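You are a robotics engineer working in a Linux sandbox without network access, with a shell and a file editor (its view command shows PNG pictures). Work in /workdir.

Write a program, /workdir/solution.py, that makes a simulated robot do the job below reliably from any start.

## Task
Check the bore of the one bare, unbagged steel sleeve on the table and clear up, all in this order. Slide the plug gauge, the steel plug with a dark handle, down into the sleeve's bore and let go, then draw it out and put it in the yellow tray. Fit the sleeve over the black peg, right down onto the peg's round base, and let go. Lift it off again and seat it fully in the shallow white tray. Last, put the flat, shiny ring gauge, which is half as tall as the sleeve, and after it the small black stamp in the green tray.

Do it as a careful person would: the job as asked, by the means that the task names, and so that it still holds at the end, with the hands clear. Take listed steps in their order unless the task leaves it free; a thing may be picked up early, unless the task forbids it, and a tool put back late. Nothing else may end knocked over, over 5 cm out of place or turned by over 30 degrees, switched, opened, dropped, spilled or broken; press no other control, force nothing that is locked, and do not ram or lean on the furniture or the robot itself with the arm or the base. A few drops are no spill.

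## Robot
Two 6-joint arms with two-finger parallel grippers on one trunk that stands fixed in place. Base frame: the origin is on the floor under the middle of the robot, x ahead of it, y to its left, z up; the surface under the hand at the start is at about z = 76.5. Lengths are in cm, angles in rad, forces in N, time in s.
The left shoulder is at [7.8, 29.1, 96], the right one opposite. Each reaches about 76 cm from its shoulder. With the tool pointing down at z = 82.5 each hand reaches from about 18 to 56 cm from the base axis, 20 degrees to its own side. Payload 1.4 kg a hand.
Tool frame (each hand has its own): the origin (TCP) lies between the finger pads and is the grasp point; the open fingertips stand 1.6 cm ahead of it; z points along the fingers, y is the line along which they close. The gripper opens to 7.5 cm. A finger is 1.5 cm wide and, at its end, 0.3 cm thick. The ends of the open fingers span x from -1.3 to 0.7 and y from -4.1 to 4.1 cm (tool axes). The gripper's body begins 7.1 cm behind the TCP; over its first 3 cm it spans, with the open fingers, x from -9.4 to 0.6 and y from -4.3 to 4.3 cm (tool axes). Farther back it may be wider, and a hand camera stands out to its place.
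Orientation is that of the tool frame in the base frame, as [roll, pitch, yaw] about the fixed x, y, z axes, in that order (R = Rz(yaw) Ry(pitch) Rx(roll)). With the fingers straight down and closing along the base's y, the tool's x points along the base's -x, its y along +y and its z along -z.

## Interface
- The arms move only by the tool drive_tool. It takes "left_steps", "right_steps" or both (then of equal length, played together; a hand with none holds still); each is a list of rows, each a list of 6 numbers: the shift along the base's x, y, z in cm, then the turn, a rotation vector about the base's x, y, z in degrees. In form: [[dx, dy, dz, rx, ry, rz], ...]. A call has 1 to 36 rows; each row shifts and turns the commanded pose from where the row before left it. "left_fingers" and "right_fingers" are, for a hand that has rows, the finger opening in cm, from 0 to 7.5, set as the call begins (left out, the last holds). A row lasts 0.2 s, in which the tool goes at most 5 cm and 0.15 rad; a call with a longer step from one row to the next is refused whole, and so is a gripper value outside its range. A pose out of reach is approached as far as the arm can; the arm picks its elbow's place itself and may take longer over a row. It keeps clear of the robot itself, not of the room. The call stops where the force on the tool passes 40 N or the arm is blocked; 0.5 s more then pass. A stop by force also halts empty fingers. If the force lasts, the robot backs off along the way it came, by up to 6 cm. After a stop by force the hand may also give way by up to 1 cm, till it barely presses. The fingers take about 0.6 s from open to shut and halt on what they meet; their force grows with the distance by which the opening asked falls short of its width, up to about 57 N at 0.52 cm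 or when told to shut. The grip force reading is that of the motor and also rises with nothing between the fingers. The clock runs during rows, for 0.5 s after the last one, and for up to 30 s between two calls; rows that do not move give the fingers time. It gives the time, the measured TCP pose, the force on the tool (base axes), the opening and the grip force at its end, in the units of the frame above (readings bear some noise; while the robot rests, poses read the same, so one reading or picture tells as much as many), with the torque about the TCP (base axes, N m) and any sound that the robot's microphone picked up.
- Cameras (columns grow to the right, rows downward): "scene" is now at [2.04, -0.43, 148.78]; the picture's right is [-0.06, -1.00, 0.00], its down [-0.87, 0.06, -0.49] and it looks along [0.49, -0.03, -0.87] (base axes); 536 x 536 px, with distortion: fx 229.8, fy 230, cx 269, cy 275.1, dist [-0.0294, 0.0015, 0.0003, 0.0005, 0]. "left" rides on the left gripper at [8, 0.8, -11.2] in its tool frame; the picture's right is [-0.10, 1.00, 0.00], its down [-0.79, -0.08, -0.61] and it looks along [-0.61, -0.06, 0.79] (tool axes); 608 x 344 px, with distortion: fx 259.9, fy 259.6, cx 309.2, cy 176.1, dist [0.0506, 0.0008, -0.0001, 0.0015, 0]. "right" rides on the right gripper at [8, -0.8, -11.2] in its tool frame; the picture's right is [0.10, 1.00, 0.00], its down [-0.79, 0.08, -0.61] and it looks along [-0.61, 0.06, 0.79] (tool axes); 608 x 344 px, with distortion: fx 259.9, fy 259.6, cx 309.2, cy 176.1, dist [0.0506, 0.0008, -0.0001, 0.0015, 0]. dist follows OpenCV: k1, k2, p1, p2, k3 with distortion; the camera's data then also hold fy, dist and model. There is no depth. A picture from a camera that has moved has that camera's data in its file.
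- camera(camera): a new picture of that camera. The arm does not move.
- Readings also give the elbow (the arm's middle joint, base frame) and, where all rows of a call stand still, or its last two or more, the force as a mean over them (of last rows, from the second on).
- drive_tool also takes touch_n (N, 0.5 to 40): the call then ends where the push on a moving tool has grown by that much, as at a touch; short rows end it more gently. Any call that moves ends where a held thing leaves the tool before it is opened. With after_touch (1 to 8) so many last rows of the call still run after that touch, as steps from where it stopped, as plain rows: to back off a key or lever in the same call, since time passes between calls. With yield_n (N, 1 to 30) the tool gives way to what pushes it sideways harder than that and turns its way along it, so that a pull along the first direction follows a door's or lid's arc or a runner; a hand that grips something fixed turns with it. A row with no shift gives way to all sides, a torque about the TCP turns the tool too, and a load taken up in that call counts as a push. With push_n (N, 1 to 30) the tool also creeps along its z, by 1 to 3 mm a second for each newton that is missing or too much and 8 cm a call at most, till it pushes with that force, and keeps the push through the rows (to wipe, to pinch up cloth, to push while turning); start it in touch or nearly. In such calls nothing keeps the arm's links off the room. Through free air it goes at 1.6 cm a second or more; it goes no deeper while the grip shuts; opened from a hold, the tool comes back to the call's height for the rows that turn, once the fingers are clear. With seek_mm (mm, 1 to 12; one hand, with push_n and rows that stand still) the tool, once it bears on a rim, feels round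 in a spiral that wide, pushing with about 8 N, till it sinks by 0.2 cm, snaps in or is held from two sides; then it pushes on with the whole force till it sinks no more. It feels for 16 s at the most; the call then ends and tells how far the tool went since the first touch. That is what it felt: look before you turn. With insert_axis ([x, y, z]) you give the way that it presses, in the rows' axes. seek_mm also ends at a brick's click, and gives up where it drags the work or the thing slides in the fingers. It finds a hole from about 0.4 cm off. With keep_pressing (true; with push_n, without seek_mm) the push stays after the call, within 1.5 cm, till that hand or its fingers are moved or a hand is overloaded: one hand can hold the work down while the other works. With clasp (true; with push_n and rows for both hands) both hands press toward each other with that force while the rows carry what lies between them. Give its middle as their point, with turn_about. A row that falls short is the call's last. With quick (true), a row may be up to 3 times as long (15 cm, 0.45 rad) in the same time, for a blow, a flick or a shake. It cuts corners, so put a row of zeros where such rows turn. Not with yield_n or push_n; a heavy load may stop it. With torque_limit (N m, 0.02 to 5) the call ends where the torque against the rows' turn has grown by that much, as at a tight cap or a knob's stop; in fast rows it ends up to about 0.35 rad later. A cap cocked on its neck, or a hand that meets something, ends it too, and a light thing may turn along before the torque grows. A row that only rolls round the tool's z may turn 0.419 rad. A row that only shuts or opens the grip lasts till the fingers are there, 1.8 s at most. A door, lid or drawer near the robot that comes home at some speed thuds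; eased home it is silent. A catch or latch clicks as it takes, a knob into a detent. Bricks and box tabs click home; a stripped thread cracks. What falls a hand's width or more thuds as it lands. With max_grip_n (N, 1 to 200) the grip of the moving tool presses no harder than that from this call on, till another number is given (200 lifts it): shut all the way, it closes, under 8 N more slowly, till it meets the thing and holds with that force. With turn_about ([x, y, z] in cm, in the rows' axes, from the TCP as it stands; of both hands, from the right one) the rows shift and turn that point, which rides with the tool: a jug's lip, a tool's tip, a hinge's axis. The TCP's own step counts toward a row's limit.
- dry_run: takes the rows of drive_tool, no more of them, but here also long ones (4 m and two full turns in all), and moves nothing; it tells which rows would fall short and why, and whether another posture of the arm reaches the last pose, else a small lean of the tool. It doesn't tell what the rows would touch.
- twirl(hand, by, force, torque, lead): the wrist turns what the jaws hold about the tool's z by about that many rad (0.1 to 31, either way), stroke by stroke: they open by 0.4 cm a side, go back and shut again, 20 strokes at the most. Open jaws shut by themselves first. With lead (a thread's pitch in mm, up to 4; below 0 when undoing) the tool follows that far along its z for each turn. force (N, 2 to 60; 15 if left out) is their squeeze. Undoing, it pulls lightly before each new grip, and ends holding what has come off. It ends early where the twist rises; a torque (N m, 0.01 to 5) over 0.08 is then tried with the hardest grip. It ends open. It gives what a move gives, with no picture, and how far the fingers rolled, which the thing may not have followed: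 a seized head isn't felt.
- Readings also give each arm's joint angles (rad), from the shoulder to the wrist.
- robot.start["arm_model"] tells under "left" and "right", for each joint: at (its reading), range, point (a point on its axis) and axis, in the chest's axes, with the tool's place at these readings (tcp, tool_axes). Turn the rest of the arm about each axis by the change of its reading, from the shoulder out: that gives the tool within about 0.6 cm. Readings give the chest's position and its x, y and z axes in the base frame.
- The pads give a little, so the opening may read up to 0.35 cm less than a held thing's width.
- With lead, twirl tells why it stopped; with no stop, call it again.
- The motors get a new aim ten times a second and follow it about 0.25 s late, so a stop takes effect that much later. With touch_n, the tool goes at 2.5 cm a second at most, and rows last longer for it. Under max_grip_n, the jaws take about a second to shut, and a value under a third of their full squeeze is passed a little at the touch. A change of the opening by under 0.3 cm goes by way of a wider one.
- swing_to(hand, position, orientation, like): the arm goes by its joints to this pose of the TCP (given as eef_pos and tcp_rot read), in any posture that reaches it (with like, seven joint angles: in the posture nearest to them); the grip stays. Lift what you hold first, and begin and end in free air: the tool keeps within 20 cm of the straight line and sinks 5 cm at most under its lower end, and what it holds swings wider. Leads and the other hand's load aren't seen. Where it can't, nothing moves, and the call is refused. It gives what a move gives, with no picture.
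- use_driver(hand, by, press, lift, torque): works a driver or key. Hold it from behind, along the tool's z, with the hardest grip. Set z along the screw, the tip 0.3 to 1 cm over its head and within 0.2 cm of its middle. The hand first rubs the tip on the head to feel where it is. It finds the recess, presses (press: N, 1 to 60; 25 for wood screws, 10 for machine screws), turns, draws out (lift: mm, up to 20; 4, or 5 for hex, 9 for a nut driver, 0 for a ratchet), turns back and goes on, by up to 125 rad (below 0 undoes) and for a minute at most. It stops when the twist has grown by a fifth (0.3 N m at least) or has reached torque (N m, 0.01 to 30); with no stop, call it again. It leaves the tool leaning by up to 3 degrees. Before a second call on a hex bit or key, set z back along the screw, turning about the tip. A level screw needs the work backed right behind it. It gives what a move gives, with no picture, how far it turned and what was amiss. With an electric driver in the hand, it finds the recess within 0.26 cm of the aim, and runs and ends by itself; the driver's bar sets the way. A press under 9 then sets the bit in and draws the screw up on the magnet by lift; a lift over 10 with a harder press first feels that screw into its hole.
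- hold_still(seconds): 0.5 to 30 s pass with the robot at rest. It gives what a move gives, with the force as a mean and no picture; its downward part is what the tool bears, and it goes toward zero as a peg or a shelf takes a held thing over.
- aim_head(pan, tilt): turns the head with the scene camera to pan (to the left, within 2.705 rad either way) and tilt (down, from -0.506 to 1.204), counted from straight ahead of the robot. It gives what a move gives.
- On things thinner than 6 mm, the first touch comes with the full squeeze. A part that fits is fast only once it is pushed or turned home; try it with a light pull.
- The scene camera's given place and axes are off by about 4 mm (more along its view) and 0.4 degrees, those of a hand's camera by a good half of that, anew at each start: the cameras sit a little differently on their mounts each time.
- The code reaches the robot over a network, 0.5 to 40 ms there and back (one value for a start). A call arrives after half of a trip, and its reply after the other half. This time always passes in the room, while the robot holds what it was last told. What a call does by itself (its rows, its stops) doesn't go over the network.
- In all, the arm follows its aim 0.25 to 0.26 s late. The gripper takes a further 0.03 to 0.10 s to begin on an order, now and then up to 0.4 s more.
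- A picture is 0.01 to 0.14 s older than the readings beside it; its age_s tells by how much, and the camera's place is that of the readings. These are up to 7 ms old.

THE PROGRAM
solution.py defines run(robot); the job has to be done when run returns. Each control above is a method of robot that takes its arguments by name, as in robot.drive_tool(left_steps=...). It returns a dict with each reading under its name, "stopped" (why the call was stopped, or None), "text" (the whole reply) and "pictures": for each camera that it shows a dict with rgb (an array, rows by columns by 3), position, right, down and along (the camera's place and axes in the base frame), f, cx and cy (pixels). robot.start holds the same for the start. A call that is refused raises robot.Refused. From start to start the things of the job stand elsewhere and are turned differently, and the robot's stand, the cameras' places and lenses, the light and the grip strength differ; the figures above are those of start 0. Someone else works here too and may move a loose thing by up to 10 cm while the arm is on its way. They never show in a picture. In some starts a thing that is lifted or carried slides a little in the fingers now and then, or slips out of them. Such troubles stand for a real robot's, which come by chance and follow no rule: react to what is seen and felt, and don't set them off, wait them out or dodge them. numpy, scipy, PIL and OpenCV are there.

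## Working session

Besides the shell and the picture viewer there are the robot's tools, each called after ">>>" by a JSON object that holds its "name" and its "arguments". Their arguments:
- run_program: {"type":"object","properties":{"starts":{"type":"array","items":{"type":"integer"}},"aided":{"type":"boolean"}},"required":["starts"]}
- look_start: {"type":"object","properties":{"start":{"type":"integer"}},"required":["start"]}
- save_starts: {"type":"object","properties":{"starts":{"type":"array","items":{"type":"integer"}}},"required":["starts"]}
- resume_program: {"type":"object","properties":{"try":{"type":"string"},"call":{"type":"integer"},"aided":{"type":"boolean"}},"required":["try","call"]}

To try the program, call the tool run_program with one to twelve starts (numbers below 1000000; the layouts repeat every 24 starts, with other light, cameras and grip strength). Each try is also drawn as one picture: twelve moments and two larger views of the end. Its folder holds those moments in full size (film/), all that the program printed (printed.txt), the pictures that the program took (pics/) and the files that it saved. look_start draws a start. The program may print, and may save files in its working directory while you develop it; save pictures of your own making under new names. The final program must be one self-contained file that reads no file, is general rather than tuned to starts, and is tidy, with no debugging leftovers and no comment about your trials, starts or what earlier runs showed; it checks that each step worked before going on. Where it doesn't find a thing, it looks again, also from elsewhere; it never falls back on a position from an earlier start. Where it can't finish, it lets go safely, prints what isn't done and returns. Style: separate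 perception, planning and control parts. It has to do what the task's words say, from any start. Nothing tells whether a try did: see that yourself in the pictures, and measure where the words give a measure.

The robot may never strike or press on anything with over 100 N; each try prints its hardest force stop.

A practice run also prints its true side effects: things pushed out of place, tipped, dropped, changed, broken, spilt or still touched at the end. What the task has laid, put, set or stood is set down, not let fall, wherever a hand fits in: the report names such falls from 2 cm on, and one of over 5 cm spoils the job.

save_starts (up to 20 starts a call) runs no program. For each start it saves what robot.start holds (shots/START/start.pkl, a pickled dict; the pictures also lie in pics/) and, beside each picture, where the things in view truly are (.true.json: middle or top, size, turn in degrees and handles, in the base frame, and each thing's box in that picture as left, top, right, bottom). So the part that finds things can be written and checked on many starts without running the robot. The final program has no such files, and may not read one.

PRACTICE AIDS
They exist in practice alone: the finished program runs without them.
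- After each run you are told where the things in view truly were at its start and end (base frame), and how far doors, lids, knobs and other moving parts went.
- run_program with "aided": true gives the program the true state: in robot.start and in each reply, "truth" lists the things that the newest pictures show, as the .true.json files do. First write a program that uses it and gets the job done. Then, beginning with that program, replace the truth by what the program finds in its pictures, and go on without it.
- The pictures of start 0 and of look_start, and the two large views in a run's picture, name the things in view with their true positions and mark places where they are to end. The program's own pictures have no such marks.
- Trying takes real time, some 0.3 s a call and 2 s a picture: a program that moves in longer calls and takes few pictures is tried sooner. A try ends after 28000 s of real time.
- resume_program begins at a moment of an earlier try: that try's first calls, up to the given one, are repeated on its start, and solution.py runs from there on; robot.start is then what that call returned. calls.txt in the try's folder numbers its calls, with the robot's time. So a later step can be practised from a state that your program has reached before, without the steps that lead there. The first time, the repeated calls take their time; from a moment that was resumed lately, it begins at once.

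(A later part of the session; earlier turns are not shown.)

```bash
cd /workdir; cat src/b_view.py src/d_plan.py
```

```text
# ======================================================================================
# Perception: edges of known shapes in one picture
# ======================================================================================

CONTRAST = {"grey": 10.0, "dark": 25.0, "yellow": 25.0, "green": 12.0}  # step of a clear edge, for each paint
BLURS = np.array([0.7, 1.0, 1.5, 2.2, 3.2, 4.5, 6.0])  # in pixels


def sample(image, pixels):
    """Bilinear look-up of any array of pixel places."""
    flat = pixels.reshape(-1, 2).astype(np.float32)
    count = len(flat)
    flat = np.concatenate([flat, np.zeros((1024 - count % 1024, 2), np.float32)]).reshape(-1, 1024, 2)
    values = cv2.remap(image, flat, None, cv2.INTER_LINEAR, borderMode=cv2.BORDER_CONSTANT)
    return values.reshape((-1,) + image.shape[2:])[:count].reshape(pixels.shape[:-1] + image.shape[2:])


def camera_pose(picture):
    axes = np.array([picture["right"], picture["down"], picture["along"]], float).T
    return pose(picture["position"], Rotation.from_matrix(axes).as_matrix())


class View:
    """A picture, its lens, the camera's given and estimated poses, and the robot's parts in the way."""

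    def __init__(self, source, picture):
        self.source, self.lens = source, picture
        self.camera = self.given = camera_pose(picture)
        self.size = np.array(picture["rgb"].shape[1::-1])
        red, green, blue = cv2.split(picture["rgb"].astype(np.float32))
        grey, yellow, leafy = (red + green + blue) / 3, np.minimum(red, green) - blue, green - np.maximum(red, blue)
        tint = 1.5 * np.maximum(np.maximum(yellow - 22, leafy - 5), 0)
        self.paint = {"grey": grey - tint, "dark": -grey - tint, "yellow": yellow, "green": leafy}
        self.arms, self.slopes = [], {}

    @property
    def eye(self):
        return self.camera[:3, 3]

    def scale(self, point):
        """Pixels to the centimetre at a point."""
        return self.lens["f"] / np.linalg.norm(point - self.eye)

    def pixels(self, seen):
        """Pixels of points given in camera axes."""
        depth = np.maximum(seen[..., 2], 0.5)
        x, y = np.clip(seen[..., 0] / depth, -2, 2), np.clip(seen[..., 1] / depth, -2, 2)
        k1, k2, p1, p2, k3 = self.lens.get("dist", np.zeros(5))
        r2 = x * x + y * y
        gain = 1 + r2 * (k1 + r2 * (k2 + r2 * k3))
        u = x * gain + 2 * p1 * x * y + p2 * (r2 + 2 * x * x)
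        v = y * gain + p1 * (r2 + 2 * y * y) + 2 * p2 * x * y
        return np.stack([self.lens["f"] * u + self.lens["cx"],
                         self.lens.get("fy", self.lens["f"]) * v + self.lens["cy"]], -1)

    def blur_at(self, point):
        """The blur in pixels at which a thing's edges are compared with the picture."""
        return 0.7 if self.source == "scene" else max(1.0, 0.08 * self.scale(point))

    def project(self, points):
        return self.pixels(apply(inverse(self.camera), points))

    def shows(self, points, blockers=(), dark=False):
        """Which points lie in the frame and clear of the blockers' (solid, pose) pairs.

        Dark points do not show against a dark blocker behind them either.
        """
        seen = apply(inverse(self.camera), points)
        at = self.pixels(seen)
        keep = (seen[:, 2] > 3) & (at > 3).all(1) & (at < self.size - 4).all(1)
        for solid, place in blockers:
            if keep.any():
                back, margin = inverse(place), min(2.5 / self.scale(place[:3, 3]), 0.6)
                in_line, hidden = solid.covers(apply(back, self.eye[None])[0], apply(back, points), margin)
                keep &= ~(hidden | (in_line & dark & (solid.paint == "dark")))
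        return keep

    def slope(self, paint, blur):
        """Gradient of a paint, scaled so that a sharp step reads as its height."""
        blur = BLURS[np.abs(BLURS - blur).argmin()]
        if (paint, blur) not in self.slopes:
            smooth = cv2.GaussianBlur(self.paint[paint], (0, 0), blur)
            gain = np.sqrt(2 * np.pi * (blur ** 2 + 1)) / 8
            self.slopes[paint, blur] = cv2.merge([cv2.Sobel(smooth, -1, 1, 0, scale=gain),
                                                  cv2.Sobel(smooth, -1, 0, 1, scale=gain)])
        return self.slopes[paint, blur]


@dataclass
class Contour:
    """Visible edge points of a thing in its own axes, with their outward normals in the picture.

    The weights give each paint the same say; they would add up to 1 if nothing were hidden.
    """
    points: np.ndarray
    normals: np.ndarray
    paints: np.ndarray
    weights: np.ndarray

    def __len__(self):
        return len(self.points)

    @property
    def share(self):
        return self.weights.sum()

    @property
    def roundness(self):
        """From 0 if all edges run one way to 0.5 if they run every way."""
        return np.linalg.eigvalsh(self.normals.T @ self.normals)[0] / max(len(self), 1)

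    def only(self, which):
        return Contour(self.points[which], self.normals[which], self.paints[which], self.weights[which])

    def gradients(self, view, pixels, blur):
        """The picture's step across and along each edge, in units of its paint's contrast.

        The points run along the last axis but one. Steel may be lighter or darker than what
        is behind it; the other paints must fall off outward.
        """
        across, along = np.zeros((2,) + pixels.shape[:-1], np.float32)
        for paint in np.unique(self.paints):
            which = self.paints == paint
            slope = sample(view.slope(paint, blur), pixels[..., which, :]) / CONTRAST[paint]
            nx, ny = self.normals[which].T
            step = -(slope[..., 0] * nx + slope[..., 1] * ny)
            across[..., which] = np.abs(step) if paint == "grey" else step
            along[..., which] = np.abs(slope[..., 0] * ny - slope[..., 1] * nx)
        return across, along

    def agreement(self, view, pixels, blur):
        """Up to 1: how far the picture has edges of the right way at these pixels."""
        across, along = self.gradients(view, pixels, blur)
        return np.maximum((across - along) / (np.abs(across) + along + 1), -0.2) @ self.weights / self.share

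    def nearest_edges(self, view, pixels, reach):
        """Distance along each normal to the likeliest edge nearby, and how far to trust it."""
        steps = np.arange(-reach - 0.5, reach + 0.51, 0.5)
        across, along = self.gradients(view, pixels + steps[:, None, None] * self.normals, 0.7)
        strength = across * (across > 0.8 * along)
        before, middle, after = strength[:-2], strength[1:-1], strength[2:]
        peaks = np.where((middle >= before) & (middle > after) & (before > 0) & (after > 0), middle, 0)
        best = (np.sqrt(peaks) * np.exp(-0.5 * (steps[1:-1, None] / (0.7 * reach)) ** 2)).argmax(0)
        low, top, high, found = (a[best, np.arange(len(best))] for a in (before, middle, after, peaks))
        offset = steps[1:-1][best] + 0.25 * (high - low) / np.maximum(2 * top - low - high, 1e-6)
        return np.where(found > 0, offset, 0), found ** 2 / (found ** 2 + 1)


def ring_edges(rings, eye):
    """Edges inside a bore that show through its mouth."""
    for radius, z in rings:
        mouth, top = rings[0]
        points, outward = arc(radius, z, count=40), arc(1, 0, count=40)
        exits = points + (eye - points) * (top - z) / max(eye[2] - z, 1e-3)
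        seen = (np.linalg.norm(exits[:, :2], axis=1) < mouth + (0.01 if z == top else -0.12)) & (eye[2] > top)
        yield points[seen], np.cross(UP, outward[seen]), outward[seen], np.full(seen.sum(), "grey")


def solid_edges(solid, others, eye):
    """Outline of a solid, for steel also its front creases, where its thing leaves them in sight."""
    sight = eye - solid.points
    front_a, front_b = (solid.side_a * sight).sum(1) > 0, (solid.side_b * sight).sum(1) > 0
    seen = (front_a != front_b) | (front_a & front_b & solid.sharp & (solid.paint == "grey"))
    for other in others:
        enter, leave = other.span(eye, solid.points[seen], 0.02)
        seen[seen] = ~((enter < leave) & ((enter < 1) | (other.paint == solid.paint)))
    outward = solid.side_a[seen] + solid.side_b[seen]
    return solid.points[seen], solid.tangents[seen], outward, np.full(seen.sum(), solid.paint)


def contour_of(view, solids, rings, at, blockers=()):
    """What the view should show of solids at a pose."""
    eye = apply(inverse(at), view.eye[None])[0]
    edges = [solid_edges(solid, [s for s in solids if s is not solid], eye) for solid in solids]
    points, tangents, outward, paints = map(np.concatenate, zip(*edges, *ring_edges(rings, eye)))
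    keep = view.shows(apply(at, points), blockers, paints == "dark")
    here, ahead, out = (view.project(apply(at, (points + 0.02 * step)[keep])) for step in (0, tangents, outward))
    normals = unit(ahead - here)[:, ::-1] * [1, -1]
    normals *= np.where((normals * (out - here)).sum(1) < 0, -1, 1)[:, None]
    _, kind, counts = np.unique(paints, return_inverse=True, return_counts=True)
    return Contour(points[keep], normals, paints[keep], 1 / (len(counts) * counts[kind[keep]]))


def shading_of(view, shape, places, blockers=()):
    """From 0 to 1 for each pose: seen from afar, is the thing lighter and darker where it should be?"""
    if shape.shading is None or view.source != "scene":
        return np.ones(len(places))
    eye = apply(inverse(places[0]), view.eye[None])[0]
    facing = places @ pose(axes=spin(UP, shape.round * np.arctan2(eye[1], eye[0])))
    levels = []
    for points in shape.shading:
        points = points[view.shows(apply(facing[0], points), blockers)]
        if len(points) < 3:
            return np.full(len(places), 0.7)
        levels.append(sample(view.paint["grey"], view.project(apply(facing, points))))
    light = levels[0].mean(1) - (2.0 * levels[0].std(1) if len(shape.rings) == 1 else 0)
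    dark = np.max([level.mean(1) for level in levels[1:]], axis=0)
    return np.clip(1 + (shape.shade - dark / np.maximum(light, 1)) / 0.15, 0, 1)


def table_spots(step):
    return np.mgrid[-10:80:step, -75:75:step].transpose(1, 2, 0)


def on_table(spots, height=0.0):
    return np.insert(spots, 2, TABLE + height, axis=-1)


def front_edge(view, blockers, behind):
    """The table's edge as normal and offset: the clearest line between the robot and some spots behind it."""
    spots = table_spots(0.5)
    top = cv2.GaussianBlur(sample(view.lens["rgb"].astype(np.float32), view.project(on_table(spots))), (0, 0), 1.5)
    slopes, spots = np.stack(np.gradient(top, axis=(0, 1)), -1).reshape(-1, 3, 2), spots.reshape(-1, 2)
    shown, lines = view.shows(on_table(spots), blockers), []
    for normal in arc(1, 0, -np.pi / 2, np.pi / 2, 120)[:, :2]:
        offsets = spots @ normal
        near = shown & (offsets > 0) & (offsets < (behind @ normal).min() - 4)
        across, along = (np.linalg.norm(slopes[near] @ way, axis=1) for way in (normal, normal[::-1] * [1, -1]))
        votes = np.bincount(offsets[near].astype(int), np.maximum(across - 2 * along, 0) / (across + along + 4), 1)
        lines.append((votes.max(), normal, votes.argmax() + 0.5))
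    return max(lines, key=lambda line: line[0])[1:]


def scan(view, shape, rest, spots, step, blockers, count=5):
    """The likeliest poses of a thing that rests in a given way on one of the spots."""
    upright, size = lean_of(rest) < 0.1, np.abs(apply(rest, shape.hull)[:, :2]).max()
    turns = [0.0] if upright and shape.round else np.arange(0, np.pi * (2 - upright), min(1.5 * step / size, 0.35))
    tiles = np.floor(spots / (0.14 * (view.eye[2] - TABLE) + 1))
    scores, places = [np.zeros(0)], [np.zeros((0, 4, 4))]
    for tile in np.unique(tiles, axis=0):
        inside = spots[(tiles == tile).all(1)]
        inside = np.r_[inside.mean(0)[None], inside]
        for angle in turns:
            stack = pose(on_table(inside), spin(UP, angle)) @ rest
            contour = contour_of(view, shape.solids, shape.rings, stack[0])
            if contour.share > 0.4:
                pixels = view.project(apply(stack, contour.points))
                score = contour.agreement(view, pixels, 0.55 * step * view.scale(stack[0, :3, 3]))
                scores.append(score * (0.5 + 0.5 * shading_of(view, shape, stack)))
                places.append(stack)
    scores, places, best = np.concatenate(scores), np.concatenate(places), []
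    while len(best) < count and scores.max(initial=0) > 0.1:
        place = places[scores.argmax()]
        scores[apart(places, place) < 2.5] = 0
        if contour_of(view, shape.solids, shape.rings, place, blockers).share > 0.4:
            best.append(place)
    return best


# ======================================================================================
# Planning
# ======================================================================================

GRIP_HEIGHT = {"plug": 6.4, "sleeve": 2.3, "ring": 1.95, "stamp": 4.6}
WEIGHT = {"plug": 4.2, "sleeve": 4.2, "ring": 3.1, "stamp": 0.5}  # in N
ENTRY = {"plug": 2.2, "sleeve": 4.6}  # height over the seat at which a close fit begins

# The choices: how the fingers lean, which way they head, and how a thing is tilted as it comes down.
PITCHES = np.arange(-15, 56, 5) * DEG
HEADINGS = np.arange(-180, 180, 7.5) * DEG
TILTS = np.array([0, 3, -3, 6, -6, 10, -10]) * DEG

HANGING = 15 * DEG  # lean that is left when a toppled thing has swung up
BERTH, CRUISE = 2.7, 4.5  # room that a moving hand keeps from things, and from the table
REGRASP = 30.0  # cost of a grasp that has to be changed on the way


@dataclass
class Goal:
    """Where a thing is to stand: at one of some spots in a host's axes, or with no host on the table.

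    For a close fit, entry is the height over the seat at which the parts begin to meet.
    """
    host: str
    spots: np.ndarray
    seat: float = 0.0
    entry: float = None

    @property
    def depth(self):
        return SHAPES[self.host].height - self.seat if self.host else 1.0


def goal_for(name, host, along=(0.0,)):
    """The goal of a thing: its close fit, or spots along a tray's floor or on the table."""
    spots = np.outer(along, [1, 0])
    if host and not SHAPES[host].floor:
        return Goal(host, spots, FITS[name][1], ENTRY[name])
    return Goal(host, spots, SHAPES[host].floor if host else 0.0)


def spots_between(places):
    """Spots on the lines between places on the table, which therefore lie on it too."""
    shares = np.array([0, 0.3, 0.5])[:, None, None, None]
    spots = ((1 - shares) * places[:, None] + shares * places[None]).reshape(-1, 2)
    return Goal(None, spots[np.unique(np.round(spots / 5), axis=0, return_index=True)[1]])


def is_at(world, name, goal):
    """Whether a thing rests flat on or in its goal."""
    place = inverse(world.place(goal.host)) @ world.place(name) @ inverse(SHAPES[name].rest(world.place(name)))
    room = 0.3 if goal.entry else SHAPES[goal.host].half - SHAPES[name].half[1]
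    return (not world.things[name].missing and (np.abs(place[:2, 3]) < room).all()
            and abs(place[2, 3] - goal.seat) < 0.5 and lean_of(place) < 8 * DEG)


@dataclass
class Pick:
    """A grasp: the tool's pose in the thing's axes, and the width between the fingers."""
    hand: str
    grip: np.ndarray
    width: float

    @property
    def opening(self):
        return min(self.width + 3.0, OPEN)


def hand_axes(heading, pitch):
    """Fingers down, leaning by pitch toward the heading, and closing across it."""
    return spin(UP, heading) @ spin(np.array([0, -1.0, 0]), pitch) @ np.diag([-1.0, 1, -1])


def hand_points(opening):
    """Points on the hand in tool axes, and the extra berth that each one needs."""
    points, berths = [], []
    for solid, place in hand_solids(np.eye(4), opening):
        bulky = solid in (PALM, LENS)
        own = np.r_[solid.corners, solid.points[::1 if bulky else 4]]
        points.append(apply(place, own))
        berths.append(np.full(len(own), 0.5 * bulky))
    return np.concatenate(points), np.concatenate(berths)


def penalty(value, limit, least, enough):
    """Nothing where there is enough, 1 at the least, steeply more from there on, and endless past the limit."""
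    gentle, steep = np.clip([(enough - value) / (enough - least), (least - value) / (least - limit)], 0, 1)
    return np.where(value < limit, np.inf, gentle ** 2 + 4 * steep)


def posture_costs(world, hand, name, stations, opening):
    """How awkward each series of tool poses is; stations has the shape (series, poses, 4, 4)."""
    joints, spare = world.joints_for(hand, stations)
    costs = (penalty(world.chains[hand].room(joints).min(1), 0.03, 0.06, 0.2)
             + 1.5 * penalty(spare.min(1), 0.3, 0.45, 4.0)
             + 0.6 * (joints[:, 0, 4] - np.pi / 2) ** 2 + 0.1 * joints[:, 0, 5] ** 2)
    able = np.isfinite(costs)
    points, berths = hand_points(opening)
    points = apply(stations[able], points)
    free = np.minimum(world.gaps(points, [name]), points[..., 2] - TABLE + 2 * (berths == 0)) - berths
    costs[able] += 2 * penalty(free.min((1, 2), initial=np.inf), -0.3, 0.15, 2.0)
    return costs


def approach_of(grasp):
    """From where the hand looks at a thing that it is about to grasp, and where it lines up."""
    return raised(grasp @ pose([0, 0, -7.0]), 2.0), raised(grasp, 3.3)


def arrival_of(goal, tool):
    """Where the hand hovers over the host of what it carries."""
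    return raised(tool, goal.depth + BERTH)


def grasps_of(name, place, pitch):
    """Tool poses that grasp a thing across its axis with the fingers leaning by pitch, and the widths there."""
    shape, height = SHAPES[name], GRIP_HEIGHT[name]
    if shape.toppled(place):
        axes = hand_axes(np.arctan2(place[1, 2], place[0, 2]) + np.array([0, np.pi]), pitch)
        height = shape.height - 2.0
    else:
        axes = place[:3, :3] @ hand_axes(HEADINGS if shape.round else np.arange(4) * np.pi / 2, pitch)
    grasps = pose(apply(place, height * UP[None]) + 0.3 * axes[:, :, 0], axes)
    part = shape.parts[-1].max(0)
    widths = 2 * np.where(np.abs(axes[:, :, 1] @ place[:3, 1]) > 0.7, part[1], part[0])
    lowest = apply(grasps, FINGER_TIP)[..., 2].min(1) - np.abs(axes[:, 2, 1]) * OPEN / 2
    grasps = raised(grasps, np.maximum(apply(place, shape.hull)[:, 2].min() + 0.15 - lowest, 0))
    finger = apply(inverse(place) @ grasps @ pose(np.outer(widths / 2 + 0.3, [0, 1, 0])), FINGERS[1][1].points)
    clear = shape.gap(finger).min(1) > 0.1
    return grasps[clear], widths[clear]


def swings(name, place):
    """Whether a thing lies so that its weight will swing it upright in a light grip."""
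    return SHAPES[name].round and SHAPES[name].toppled(place)


def carried(name, place, grasp):
    """The pose of a thing about a grasp once it is lifted."""
    if not swings(name, place):
        return place
    swing = twist_between(place, uprighted(place))[3:] * (1 - HANGING / lean_of(place))
    return pose(grasp[:3, 3], turn(swing)) @ pose(-grasp[:3, 3]) @ place


def pinched(held):
    """A thing's pose in tool axes once the pads have centred it and laid it flat between them."""
    axis = held[:3, 2]
    flat = turn(np.cross(axis, unit(axis * [1, 0, 1]))) @ held[:3, :3]
    return pose(held[:3, 3] * [1, 0, 1], flat)


def seat_costs(world, hand, name, grip, goal, seats, opening):
    """How awkward it is to set a gripped thing down at each of some poses in its host's axes."""
    places, shape = world.place(goal.host) @ seats, SHAPES[name]
    tools = places @ grip
    stations = np.stack([tools, arrival_of(goal, tools), *approach_of(tools)], 1)
    tilts = lean_of(seats @ inverse(shape.rest(places[0])))
    costs = posture_costs(world, hand, name, stations, opening) + tilts / (2 * DEG)
    if not goal.entry:
        hull = apply(places, shape.hull)
        costs += penalty(world.gaps(hull, [name]).min(1), 0.15, 0.3, 1.6)
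        costs += penalty(world.gaps(hull, [name, goal.host]).min(1), 0.15, 0.3, 1.3 * shape.height)
    if goal.host is None:
        costs += 0.03 * apart(seats, world.place(name))
    return costs


def best_seat(world, hand, name, grip, goal, opening, tilts=(0.0,)):
    """The cheapest pose of a gripped thing in its host's axes, with its cost.

    Outside a close fit the thing may come down on its edge, tilted about the line between the pads.
    """
    best, shape = (np.inf, None), SHAPES[name]
    rest = shape.rest(world.place(name))[:3, :3]
    for tilt in [0.0] if goal.entry else tilts:
        if abs(tilt) / (2 * DEG) < best[0]:
            tilted = shape.rested(rest @ spin(grip[:3, 1], tilt))
            seats = np.concatenate([pose([*spot, goal.seat], spin(UP, HEADINGS)) @ tilted for spot in goal.spots])
            costs = seat_costs(world, hand, name, grip, goal, seats, opening)
            best = min(best, (costs.min(), seats[costs.argmin()]), key=lambda choice: choice[0])
    return best


def plan_pick(world, name, goal, hands=HANDS):
    """The hand and grasp that serve best both where a thing stands or lies and, if possible, where it is to go."""
    place, choices = world.place(name), []
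    for hand in hands:
        for pitch in PITCHES:
            grasps, widths = grasps_of(name, place, pitch)
            for width in np.unique(widths):
                pick, fitting = Pick(hand, None, width), grasps[widths == width]
                stations = np.stack([fitting, *approach_of(fitting), raised(fitting, 6.0)], 1)
                costs = posture_costs(world, hand, name, stations, pick.opening)
                if np.isfinite(costs.min()):
                    grasp = fitting[costs.argmin()]
                    pick.grip, held = inverse(place) @ grasp, inverse(carried(name, place, grasp)) @ grasp
                    cost = costs.min() + min(best_seat(world, hand, name, held, goal, pick.opening)[0], REGRASP)
                    choices.append((cost + 2 * (pitch - 10 * DEG) ** 2 + 0.05 * width, pick))
    cost, pick = min(choices, key=lambda choice: choice[0], default=(np.inf, None))
    if not np.isfinite(cost):
        raise Lost(f"no hand can take the {name}")
    note("cost", cost)
    return pick


def plan_route(world, hand, goal):
    """Joint readings for a way to a tool pose: up, across as low as is safe, and down."""
    chain, load = world.chains[hand], world.load(hand)
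    points, berths = hand_points(world.opening[hand])
    ends = np.stack([world.tool(hand), goal])
    if load:
        hull = apply(inverse(ends[0]) @ world.place(load), SHAPES[load].hull)
        points, berths = np.r_[points, hull], np.r_[berths, np.zeros(len(hull))]
    for margin in (BERTH - 0.3, 1.2):
        for level in np.arange(ends[:, 2, 3].min(), 108, 0.7):
            tops = chain.within(world.joints_for(hand, raised(ends, np.maximum(level - ends[:, 2, 3], 0)))[0])
            swept = apply(world.tool(hand, joints=np.linspace(*tops, 40)), points)
            if (world.gaps(swept, []) - berths).min() > margin and swept[..., 2].min() > TABLE + CRUISE:
                return tops
    raise Trouble("there is no free way for the hand")


def vantage(world, hand, place, squint):
    """A pose from which the hand looks down on a place, turned by squint from the arm's line; None if there is none."""
    away = place[:2, 3] - world.chains[hand].foot[:2]
    axes = hand_axes(np.arctan2(away[1], away[0]) + squint, PITCHES)
    tools = pose(on_table(place[:2, 3]) + axes @ [4.0, 0, -17.0], axes)
    costs = posture_costs(world, hand, None, tools[:, None], OPEN) + 2 * PITCHES ** 2
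    return tools[costs.argmin()] if np.isfinite(costs.min()) else None


def standby(world, hand, swing, squint):
    """A high pose over the bench, swung outward from straight ahead, with the hand turned on by squint."""
    side = 1 if hand == "left" else -1
    place = world.chains[hand].foot[:2] + (27 if squint else 24) * spin(UP, side * swing)[:2, 0]
    return pose([*place, 103], hand_axes(side * (swing + squint), 0 if squint else 17 * DEG))
```

```bash
cd /workdir; cat src/z_dev.py dev/slide.py dev/t14.py dev/ed.py dev/ap.sh dev/final.sh dev/build.sh; ls runs | tail -30
```

```text
# ---- development hooks (not part of the final program) ----
import pickle as _pk, time as _time, os as _os, copy as _copy, traceback as _tb
np.set_printoptions(suppress=True, linewidth=220, precision=2)
_LOG = []
_NAMES = {'bare steel sleeve': 'sleeve', 'plug gauge': 'plug', 'black bore gauge peg': 'peg', '30 mm ring gauge': 'ring', 'pre-inked inspection stamp': 'stamp', 'yellow sample tray': 'yellow tray', 'green bore-ok tray': 'green tray', 'white to-measure tray': 'white tray'}
_S = {'n': 0, 'truth': {}, 'calls': 0, 'f': None}
def note(*a):
    if _S['f']:
        _S['f'].write('[%d] ' % _S['calls'] + ' '.join('%.2f' % x if isinstance(x, float) else str(x) for x in a) + '\n'); _S['f'].flush()
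class _Robot:
    def __init__(s, r): s._r = r; s.start = r.start; s.Refused = r.Refused
    def __getattr__(s, name):
        f = getattr(s._r, name)
        def g(**k):
            o = f(**k); _S['calls'] += 1
            if 'truth' in o and name == 'camera': _S['truth'] = {_NAMES[t['name']]: t for t in o['truth'] if t['name'] in _NAMES and 'centre' in t}
            if name != 'camera':
                _LOG.append((_S['calls'], name, k, {a: b for a, b in o.items() if a not in ('pictures', 'truth')}))
                extra = [l for l in o['text'].split('\n') if not l.startswith(('clock', 'left_', 'right_', 'chest', 'head pan', 'left joints allow', 'right joints allow'))]
                if o.get('stopped') or extra: note('  !', name, o.get('stopped'), extra)
                for h in HANDS:
                    if h + '_fingers' in k: note('  fingers', h, k[h + '_fingers'], '->', o[h + '_opening'], o[h + '_gripper_force'], 't', o['clock'])
            return o
        return g
def _hook():
    ob = World.observe
    def observe(w, source, picture):
        _S['n'] += 1; _os.makedirs('looks', exist_ok=True)
        p = dict(picture); p['rgb'] = cv2.imencode('.png', picture['rgb'])[1]
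        _pk.dump((dict(vars(w), things={k: vars(t) for k, t in w.things.items()}, estimate=vars(w.estimate), chains={k: vars(c) for k, c in w.chains.items()}), source, p, _S['truth']), open('looks/%03d.pkl' % _S['n'], 'wb'))
        before = w.tool(source) if source in HANDS else None
        v, seen = ob(w, source, picture); txt = []
        for n in w.things:
            sc, sh = w.score(v, n, None)
            if sh > .25:
                e = ''
                if n in _S['truth'] and n in ('plug', 'sleeve', 'ring', 'stamp', 'peg'):
                    t = _S['truth'][n]; c = apply(w.place(n), np.array([[0, 0, {'plug': 5.5, 'sleeve': 1.75, 'ring': .9, 'stamp': 3.4, 'peg': 2.9}[n]]]))[0]
                    e = '[%.1f %.1f %.1f' % tuple(c - t['centre']) + (' t%s/%.0f]' % (t['tilt'], lean_of(w.place(n)) / DEG) if t['tilt'] or w.things[n].host in HANDS else ']')
                txt.append('%s%s %.2f/%.1f%s' % (n[:3], '' if n in seen else '?', sc, sh, e))
        tw = twist_between(before, w.tool(source)) if before is not None else np.zeros(6)
        note('look', _S['n'], source, 'd%.2f/%.1f' % (np.linalg.norm(tw[:3]), np.linalg.norm(tw[3:]) / DEG), ' '.join(txt))
        return v, seen
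    World.observe = observe
    se = World.search
    def search(w, view, name, near=None, **k):
        r = se(w, view, name, near, **k); note('search', name, near is not None, r); return r
    World.search = search
    re_ = Arm.reach
    def reach(a, goal, pace, tol):
        c = _S['calls']; m0 = a.miss(goal); re_(a, goal, pace, tol)
        if _S['calls'] > c and tol < .3: note('  reach %.2f->%.2f (tol %.2f) in %d' % (m0, a.miss(goal), tol, _S['calls'] - c))
    Arm.reach = reach
    pp = plan_pick
    def pp2(world, name, goal, hands=HANDS):
        p = pp(world, name, goal, hands); T = world.place(name) @ p.grip
        note('plan', name, goal.host, p.hand, 'pitch %.0f' % (180 - lean_of(T) / DEG), 'heading %.0f' % (np.arctan2(-T[0, 1], T[1, 1]) / DEG), 'w', float(p.width)); return p
    globals()['plan_pick'] = pp2
_run = run
def run(robot):
    _S['f'] = open('dev.txt', 'w'); _hook(); t0 = _time.time()
    pr = print
    globals()['print'] = lambda *a: (pr(*a), note('PRINT', *a))
    try: _run(_Robot(robot))
    except Exception: note(_tb.format_exc()); pr(_tb.format_exc()[-600:])
    finally:
        note('end', _time.time() - t0, _time.process_time()); _pk.dump(_LOG, open('moves.pkl', 'wb'))


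# ---- practice harness: slides and slips at the lift ----
_D = {'done': set(), 'rng': None}
_pick_up, _fingers, _lift = Handler.pick_up, Arm.fingers, Handler.lift
def _h_pick_up(h, name, goal):
    w = h.world
    if _D['rng'] is None: _D['rng'] = np.random.default_rng(int(abs(w.reading['left'][0, 3] + w.reading['right'][1, 3]) * 1e3))
    key = (name, goal.host); _D['mode'] = None
    if key not in _D['done']:
        _D['done'].add(key); _D['mode'] = _D['rng'].choice(['slide', 'slip', 'none'] if name != 'ring' else ['slip', 'none']); _D['name'] = name
    _pick_up(h, name, goal)
def _h_fingers(a, opening, force=200):
    if opening == 0 and _D.get('mode') == 'slide':
        _D['mode'] = None; up = {'plug': _D['rng'].uniform(1.2, 4), 'sleeve': 1.3, 'stamp': _D['rng'].uniform(1.2, 2.5)}[_D['name']]
        note('DROP slide', _D['name'], up); before = a.tool
        a.glide(raised(a.tool, up), .5); _D['up'] = a.tool[2, 3] - before[2, 3]
    _fingers(a, opening, force)
def _h_lift(h, host):
    _lift(h, host)
    if _D.get('mode') == 'slip':
        _D['mode'] = None; note('DROP slip', h.arm.load)
        a = h.arm; a.robot.drive_tool(**{h.hand + '_steps': [[0] * 6] * 4, h.hand + '_fingers': min(a.opening + .6, 7.5)})
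        try: a.glide(a.nearest(raised(a.tool, 1.5)), 1, touching=True)
        except Trouble: pass
        if a.load: a.world.lose(a.load); a.bear(0.)
        raise Stopped('harness: it has slipped out')
Handler.pick_up, Arm.fingers, Handler.lift = _h_pick_up, _h_fingers, _h_lift
from lk import *
import json
def pic(n):
    f='/workdir/runs/024_start1009/pics/%03d_right'%n; j=json.load(open(f+'.json')); j['rgb']=cv2.imread(f+'.png')[:,:,::-1].copy(); return j
w,src,p,tr=load('025_start1009',int(sys.argv[1])); w.opening['right']=7.5
ims=[]
for n in (114,118,120,127,131,136,141,145,150,154,157,161):
    if n==127:
        held=pinched(inverse(w.tool('right'))@w.place('sleeve')); w.opening['right']=6.6; w.put('sleeve','right',w.tool('right')@held,.08)
    v,seen=w.observe('right',pic(n)); T=w.tool('right'); h=inverse(T)@w.place('sleeve')
    print(n,'pitch %.0f'%(180-lean_of(T)/DEG),T[:3,3].round(1),'sleeve',w.place('sleeve')[:3,3].round(1),'lean %.0f'%(lean_of(w.place('sleeve'))/DEG),'held',h[:3,3].round(2),'score %.2f'%w.score(v,'sleeve',None)[0],seen)
    if n in (127,131,136,141): ims.append(overlay(w,v,seen+['sleeve'],2)[:460,300:900][::-1,::-1].copy())
grid(ims,2,'/workdir/view/a.png')
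def sub(f,a,b):
    f='/workdir/src/'+{'A':'a_base','B':'b_view','C':'c_world','D':'d_plan','E':'e_control','F':'f_job','Z':'z_dev'}[f]+'.py'
    s=open(f).read(); assert s.count(a)==1,(f,s.count(a),a); open(f,'w').write(s.replace(a,b))
def between(f,a,z,b):
    f='/workdir/src/'+{'A':'a_base','B':'b_view','C':'c_world','D':'d_plan','E':'e_control','F':'f_job','Z':'z_dev'}[f]+'.py'
    s=open(f).read(); assert s.count(a)==1,(f,s.count(a),a); i=s.index(a); j=s.index(z,i+1) if z else len(s); open(f,'w').write(s[:i]+b+s[j:])
#!/bin/bash
# apply an edit script and rebuild
cd /workdir/dev; python -c "
import sys;sys.path.insert(0,'.')
from ed import *
exec(open('$1').read())" && ./build.sh $2
#!/bin/bash
# clean build -> dev/fin.py ; "s" also copies to solution.py
cd /workdir; cat src/[a-f]_*.py | grep -vE '^\s*note\(' > dev/fin.py
python3 -m py_compile dev/fin.py && grep -n "note(" dev/fin.py; awk 'length > 120 {print FILENAME": "FNR": "length}' dev/fin.py
[ "$1" = s ] && cp dev/fin.py solution.py
wc -l dev/fin.py
#!/bin/bash
cd /workdir; cat src/[a-z]_*.py > dev/sol.py; [ "$1" = s ] && cp dev/sol.py solution.py; true
022_start97
022_start98
022_start99
023_start104
023_start105
023_start106
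023_start107
023_start108
023_start109
023_start110
023_start111
023_start112
023_start113
023_start114
023_start115
024_start1001
024_start1004
024_start1006
024_start1007
024_start1009
024_start1010
024_start1012
024_start1015
024_start1016
024_start1017
024_start1019
024_start1023
025_start1009
025_start1010
026_start1009
```

```bash
cd /workdir; cp -r src dev/old/src_024; cat runs/024_start1009/printed.txt | cut -c1-200; echo; cat runs/024_start1010/printed.txt | cut -c1-200; ls runs/026_start1009; cat runs/026_start1009/printed.txt | head; head -c 1500 runs/024_start1010/calls.txt; cat dev/lk.py dev/seq.py dev/sm.sh
```

```text
Trying to seat the sleeve in the white tray: the hand has met something.
Trying to seat the sleeve in the white tray: the hand has met something.
Trying to seat the sleeve in the white tray: the hand has met something.
Trying to seat the sleeve in the white tray: the hand has met something.
Trying to seat the sleeve in the white tray: the hand has met something.
Trying to seat the sleeve in the white tray: the hand has met something.
Trying to seat the sleeve in the white tray: the hand has met something.
Trying to seat the sleeve in the white tray: the hand has met something.
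Not done: seat the sleeve in the white tray.
Not done: put the ring gauge in the green tray.
Not done: put the stamp in the green tray.

Trying to put the plug gauge in the yellow tray: the yellow tray has been moved.
calls.txt
film
film.png
pics
printed.txt
solution.py
237.2 [55.97, -4.76, 82.09] [-3.075, 0.443, 2.901] [4.6, 3.3, 8.7] 7.49 [0.52, 1.267, 0.0, 0.457, 1.133, 1.92, 0.726] None
["right joints allow a turn about the tool's z of: [1.222, -0.175]"]
[[-2.58, 3.02], [-1.54, 2.06], [0.0, 0.0], [0.03, 3.05], [-1.54, 1.54], [0.03, 3.11], [-2.06, 2.06]]
[('bare steel sleeve', [56.9, -4.0, 78.6], 0), ('white to-measure tray', None, None), ('white to-measure tray', [57.0, -6.5, 77.5], 0), ('black bore gauge peg', [46.0, -8.0, 79.4], 0)]
238.6 [54.8, -5.47, 82.35] [-3.033, 0.402, 2.917] [-0.4, -0.5, 5.7] 7.49 [0.52, 1.274, 0.0, 0.428, 1.211, 1.92, 0.726] None
["right joints allow a turn about the tool's z of: [1.222, 0.0]"]
239.9 [52.73, -6.8, 82.03] [-2.95, 0.321, 2.956] [-1.0, -0.8, 3.2] 7.49 [0.52, 1.309, 0.0, 0.365, 1.347, 1.923, 0.714] None
["right joints allow a turn about the tool's z of: [1.222, 0.0]"]
241.3 [51.75, -7.39, 82.36] [-2.914, 0.284, 2.97] [-2.7, -1.9, 0.3] 7.49 [0.52, 1.333, 0.0, 0.304, 1.431, 1.927, 0.71] None
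["right joints allow a turn about the tool's z of: [0.0, 0.0]"]
1 1.0 s drive_tool
2 4.7 s drive_tool
3 5.7 s drive_tool
4 9.4 s drive_tool
5 9.4 s camera
6 17.6 s camera
7 18.5 s camera
8 24.1 s camera
9 29.3 s drive_tool
10 29.3 s camera
11 34.6 s drive_tool
12 36.8 s drive_tool
13 36.8 s camera
14 39.6 s drive_tool
15 40.6 s drive_tool
16 40.6 s camera
17 42.4 s drive_tool
18 43.7 s drive_tool
19 46.3 s drive_tool
20 46.3 s camera
21 50.2 s drive_tool
22 50.2 s camera
23 53.6 s drive_tool
24 53.6 s camera
25 56.0 s drive_tool
26 56.0 s camera
27 59.2 s drive_tool
28 64.8 s drive_tool
29 67.0 s drive_tool
30 67.0 s camera
31 73.3 s drive_tool
32 74.6 s drive_tool
33 74.6 s camera
34 76.9 s drive_tool
35 78.0 s drive_tool
36 80.1 s drive_tool
37 82.1 s drive_tool
38 82.1 s camera
39 82.9 s camera
40 87.2 s drive_tool
41 87.2 s camera
42 91.7 s drive_tool
43 91.8 s camera
44 94.8 s drive_tool
45 94.8 s camera
46 96.8 s drive_tool
47 98.8 s drive_tool
48 100.7 s drive_tool
49 102.8 s drive_tool
50 102.9 s camera
51 107.8 s drive_tool
52 107.8 s camera
53 108.9 s camera
54 111.5 s drive_tool
55 113.4 s drive_tool
56 114.7 s drive_tool
57 114.8 s camera
58 117.4 s drive_tool
59 117.5 s camera
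60 119.5 s drive_tool
61 119.5 s camera
62 122.2 s drive_tool
63 122.3 s camera
64 125.0 s drive_tool
65 126.3 s drive_tool
66 126.3 s camera
67 128.2 s drive_tool
68 129.3 s drive_tool
69 131.5 s drive_tool
70 133.6 s drive_tool
71 133.6 s camera
72 134.1 s camera
73 138.5 s drive_tool
74 138.5 s camera
75 140.8 s drive_tool
76 142.9 s drive_tool
77 14from dv import *
def load(run,i):
    W,src,p,tr=pickle.load(open(f'/workdir/runs/{run}/looks/%03d.pkl'%i,'rb'));p['rgb']=cv2.imdecode(p['rgb'],1)
    def mk(C,d): o=C.__new__(C);o.__dict__.update(d);return o
    W['things']={k:Thing(t['host'],t['anchor'],t.get('askew',t['host'] not in HANDS and lean_of(t['anchor'])>.01),t['missing']) for k,t in W['things'].items()};W.setdefault('left_at',{});W['estimate']=mk(Estimate,W['estimate']);W['chains']={k:mk(Chain,c) for k,c in W['chains'].items()}
    W.setdefault("fallen",set());W.setdefault("inward",np.zeros(2));W.setdefault("front",-np.inf);W.setdefault("back",np.inf)
    for c in W['chains'].values(): c.upper,c.fore=np.diff(c.points[1:4],axis=0);c.bend=angle_about(c.upper,c.fore,c.axes[2])
    return mk(World,W),src,p,tr
if __name__=='__main__':
    run=sys.argv[1];K=float(sys.argv[2]);cols=int(sys.argv[3]);ims=[]
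    for i in sys.argv[4:]:
        raw=i.endswith('r');i=int(i.rstrip('r'));w,src,p,tr=load(run,i);v,seen=w.observe(src,p);im=draw(v,[],K) if raw else overlay(w,v,seen,K)
        if src!='scene': im=im[:int(230*K),int(100*K):int(510*K)][::-1,::-1].copy()
        cv2.putText(im,str(i),(4,18),0,.6,(255,0,255),2);ims.append(im)
    grid(ims,cols,'/workdir/view/a.png')
import glob,cv2,sys,numpy as np
run,a,b,cols=sys.argv[1],int(sys.argv[2]),int(sys.argv[3]),int(sys.argv[4])
t=[]
for p in sorted(glob.glob('runs/%s/pics/*.png'%run)):
    n=int(p.split('/')[-1][:3])
    if a<=n<=b:
        im=cv2.imread(p)
        im=cv2.resize(im[90:262,140:444],(608,344)) if 'scene' in p else im[::-1,::-1].copy()
        im=cv2.resize(im,(456,258),interpolation=cv2.INTER_AREA); cv2.putText(im,p.split('/')[-1],(4,18),0,.55,(255,0,255),2); t.append(im)
while len(t)%cols: t.append(t[0]*0)
cv2.imwrite('view/%s.png'%(sys.argv[5] if len(sys.argv)>5 else 'a'),np.vstack([np.hstack(t[i:i+cols]) for i in range(0,len(t),cols)]))
#!/bin/bash
cd /workdir; for r in runs/$1_*; do echo "== $r"; grep -E "PRINT|DROP|FOLLOW|RELOCK|blocked|  !|wiggle|enter|rock|seated|Trace|Error|end |search .* True (True|False)|search .* False False" $r/dev.txt | sed -E 's/ +/ /g; s/ -?0\. -?0\. -?0\. -?0\. \]/]/' | cut -c1-130 | awk '{ if ($2=="enter"||$2=="wiggle"||$2=="seated"||$2=="rock") printf "%s%s ", substr($2,1,1),$3; else if ($2=="FOLLOW") printf "%s F:%s ", $1, substr($0,index($0,$3)); else if ($2=="search") printf "%s S:%s%s ", $1,$3,($NF=="True"?"+":"-"); else print "\n" $0}' | grep -v '^$' | head -${2:-24}; done
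```

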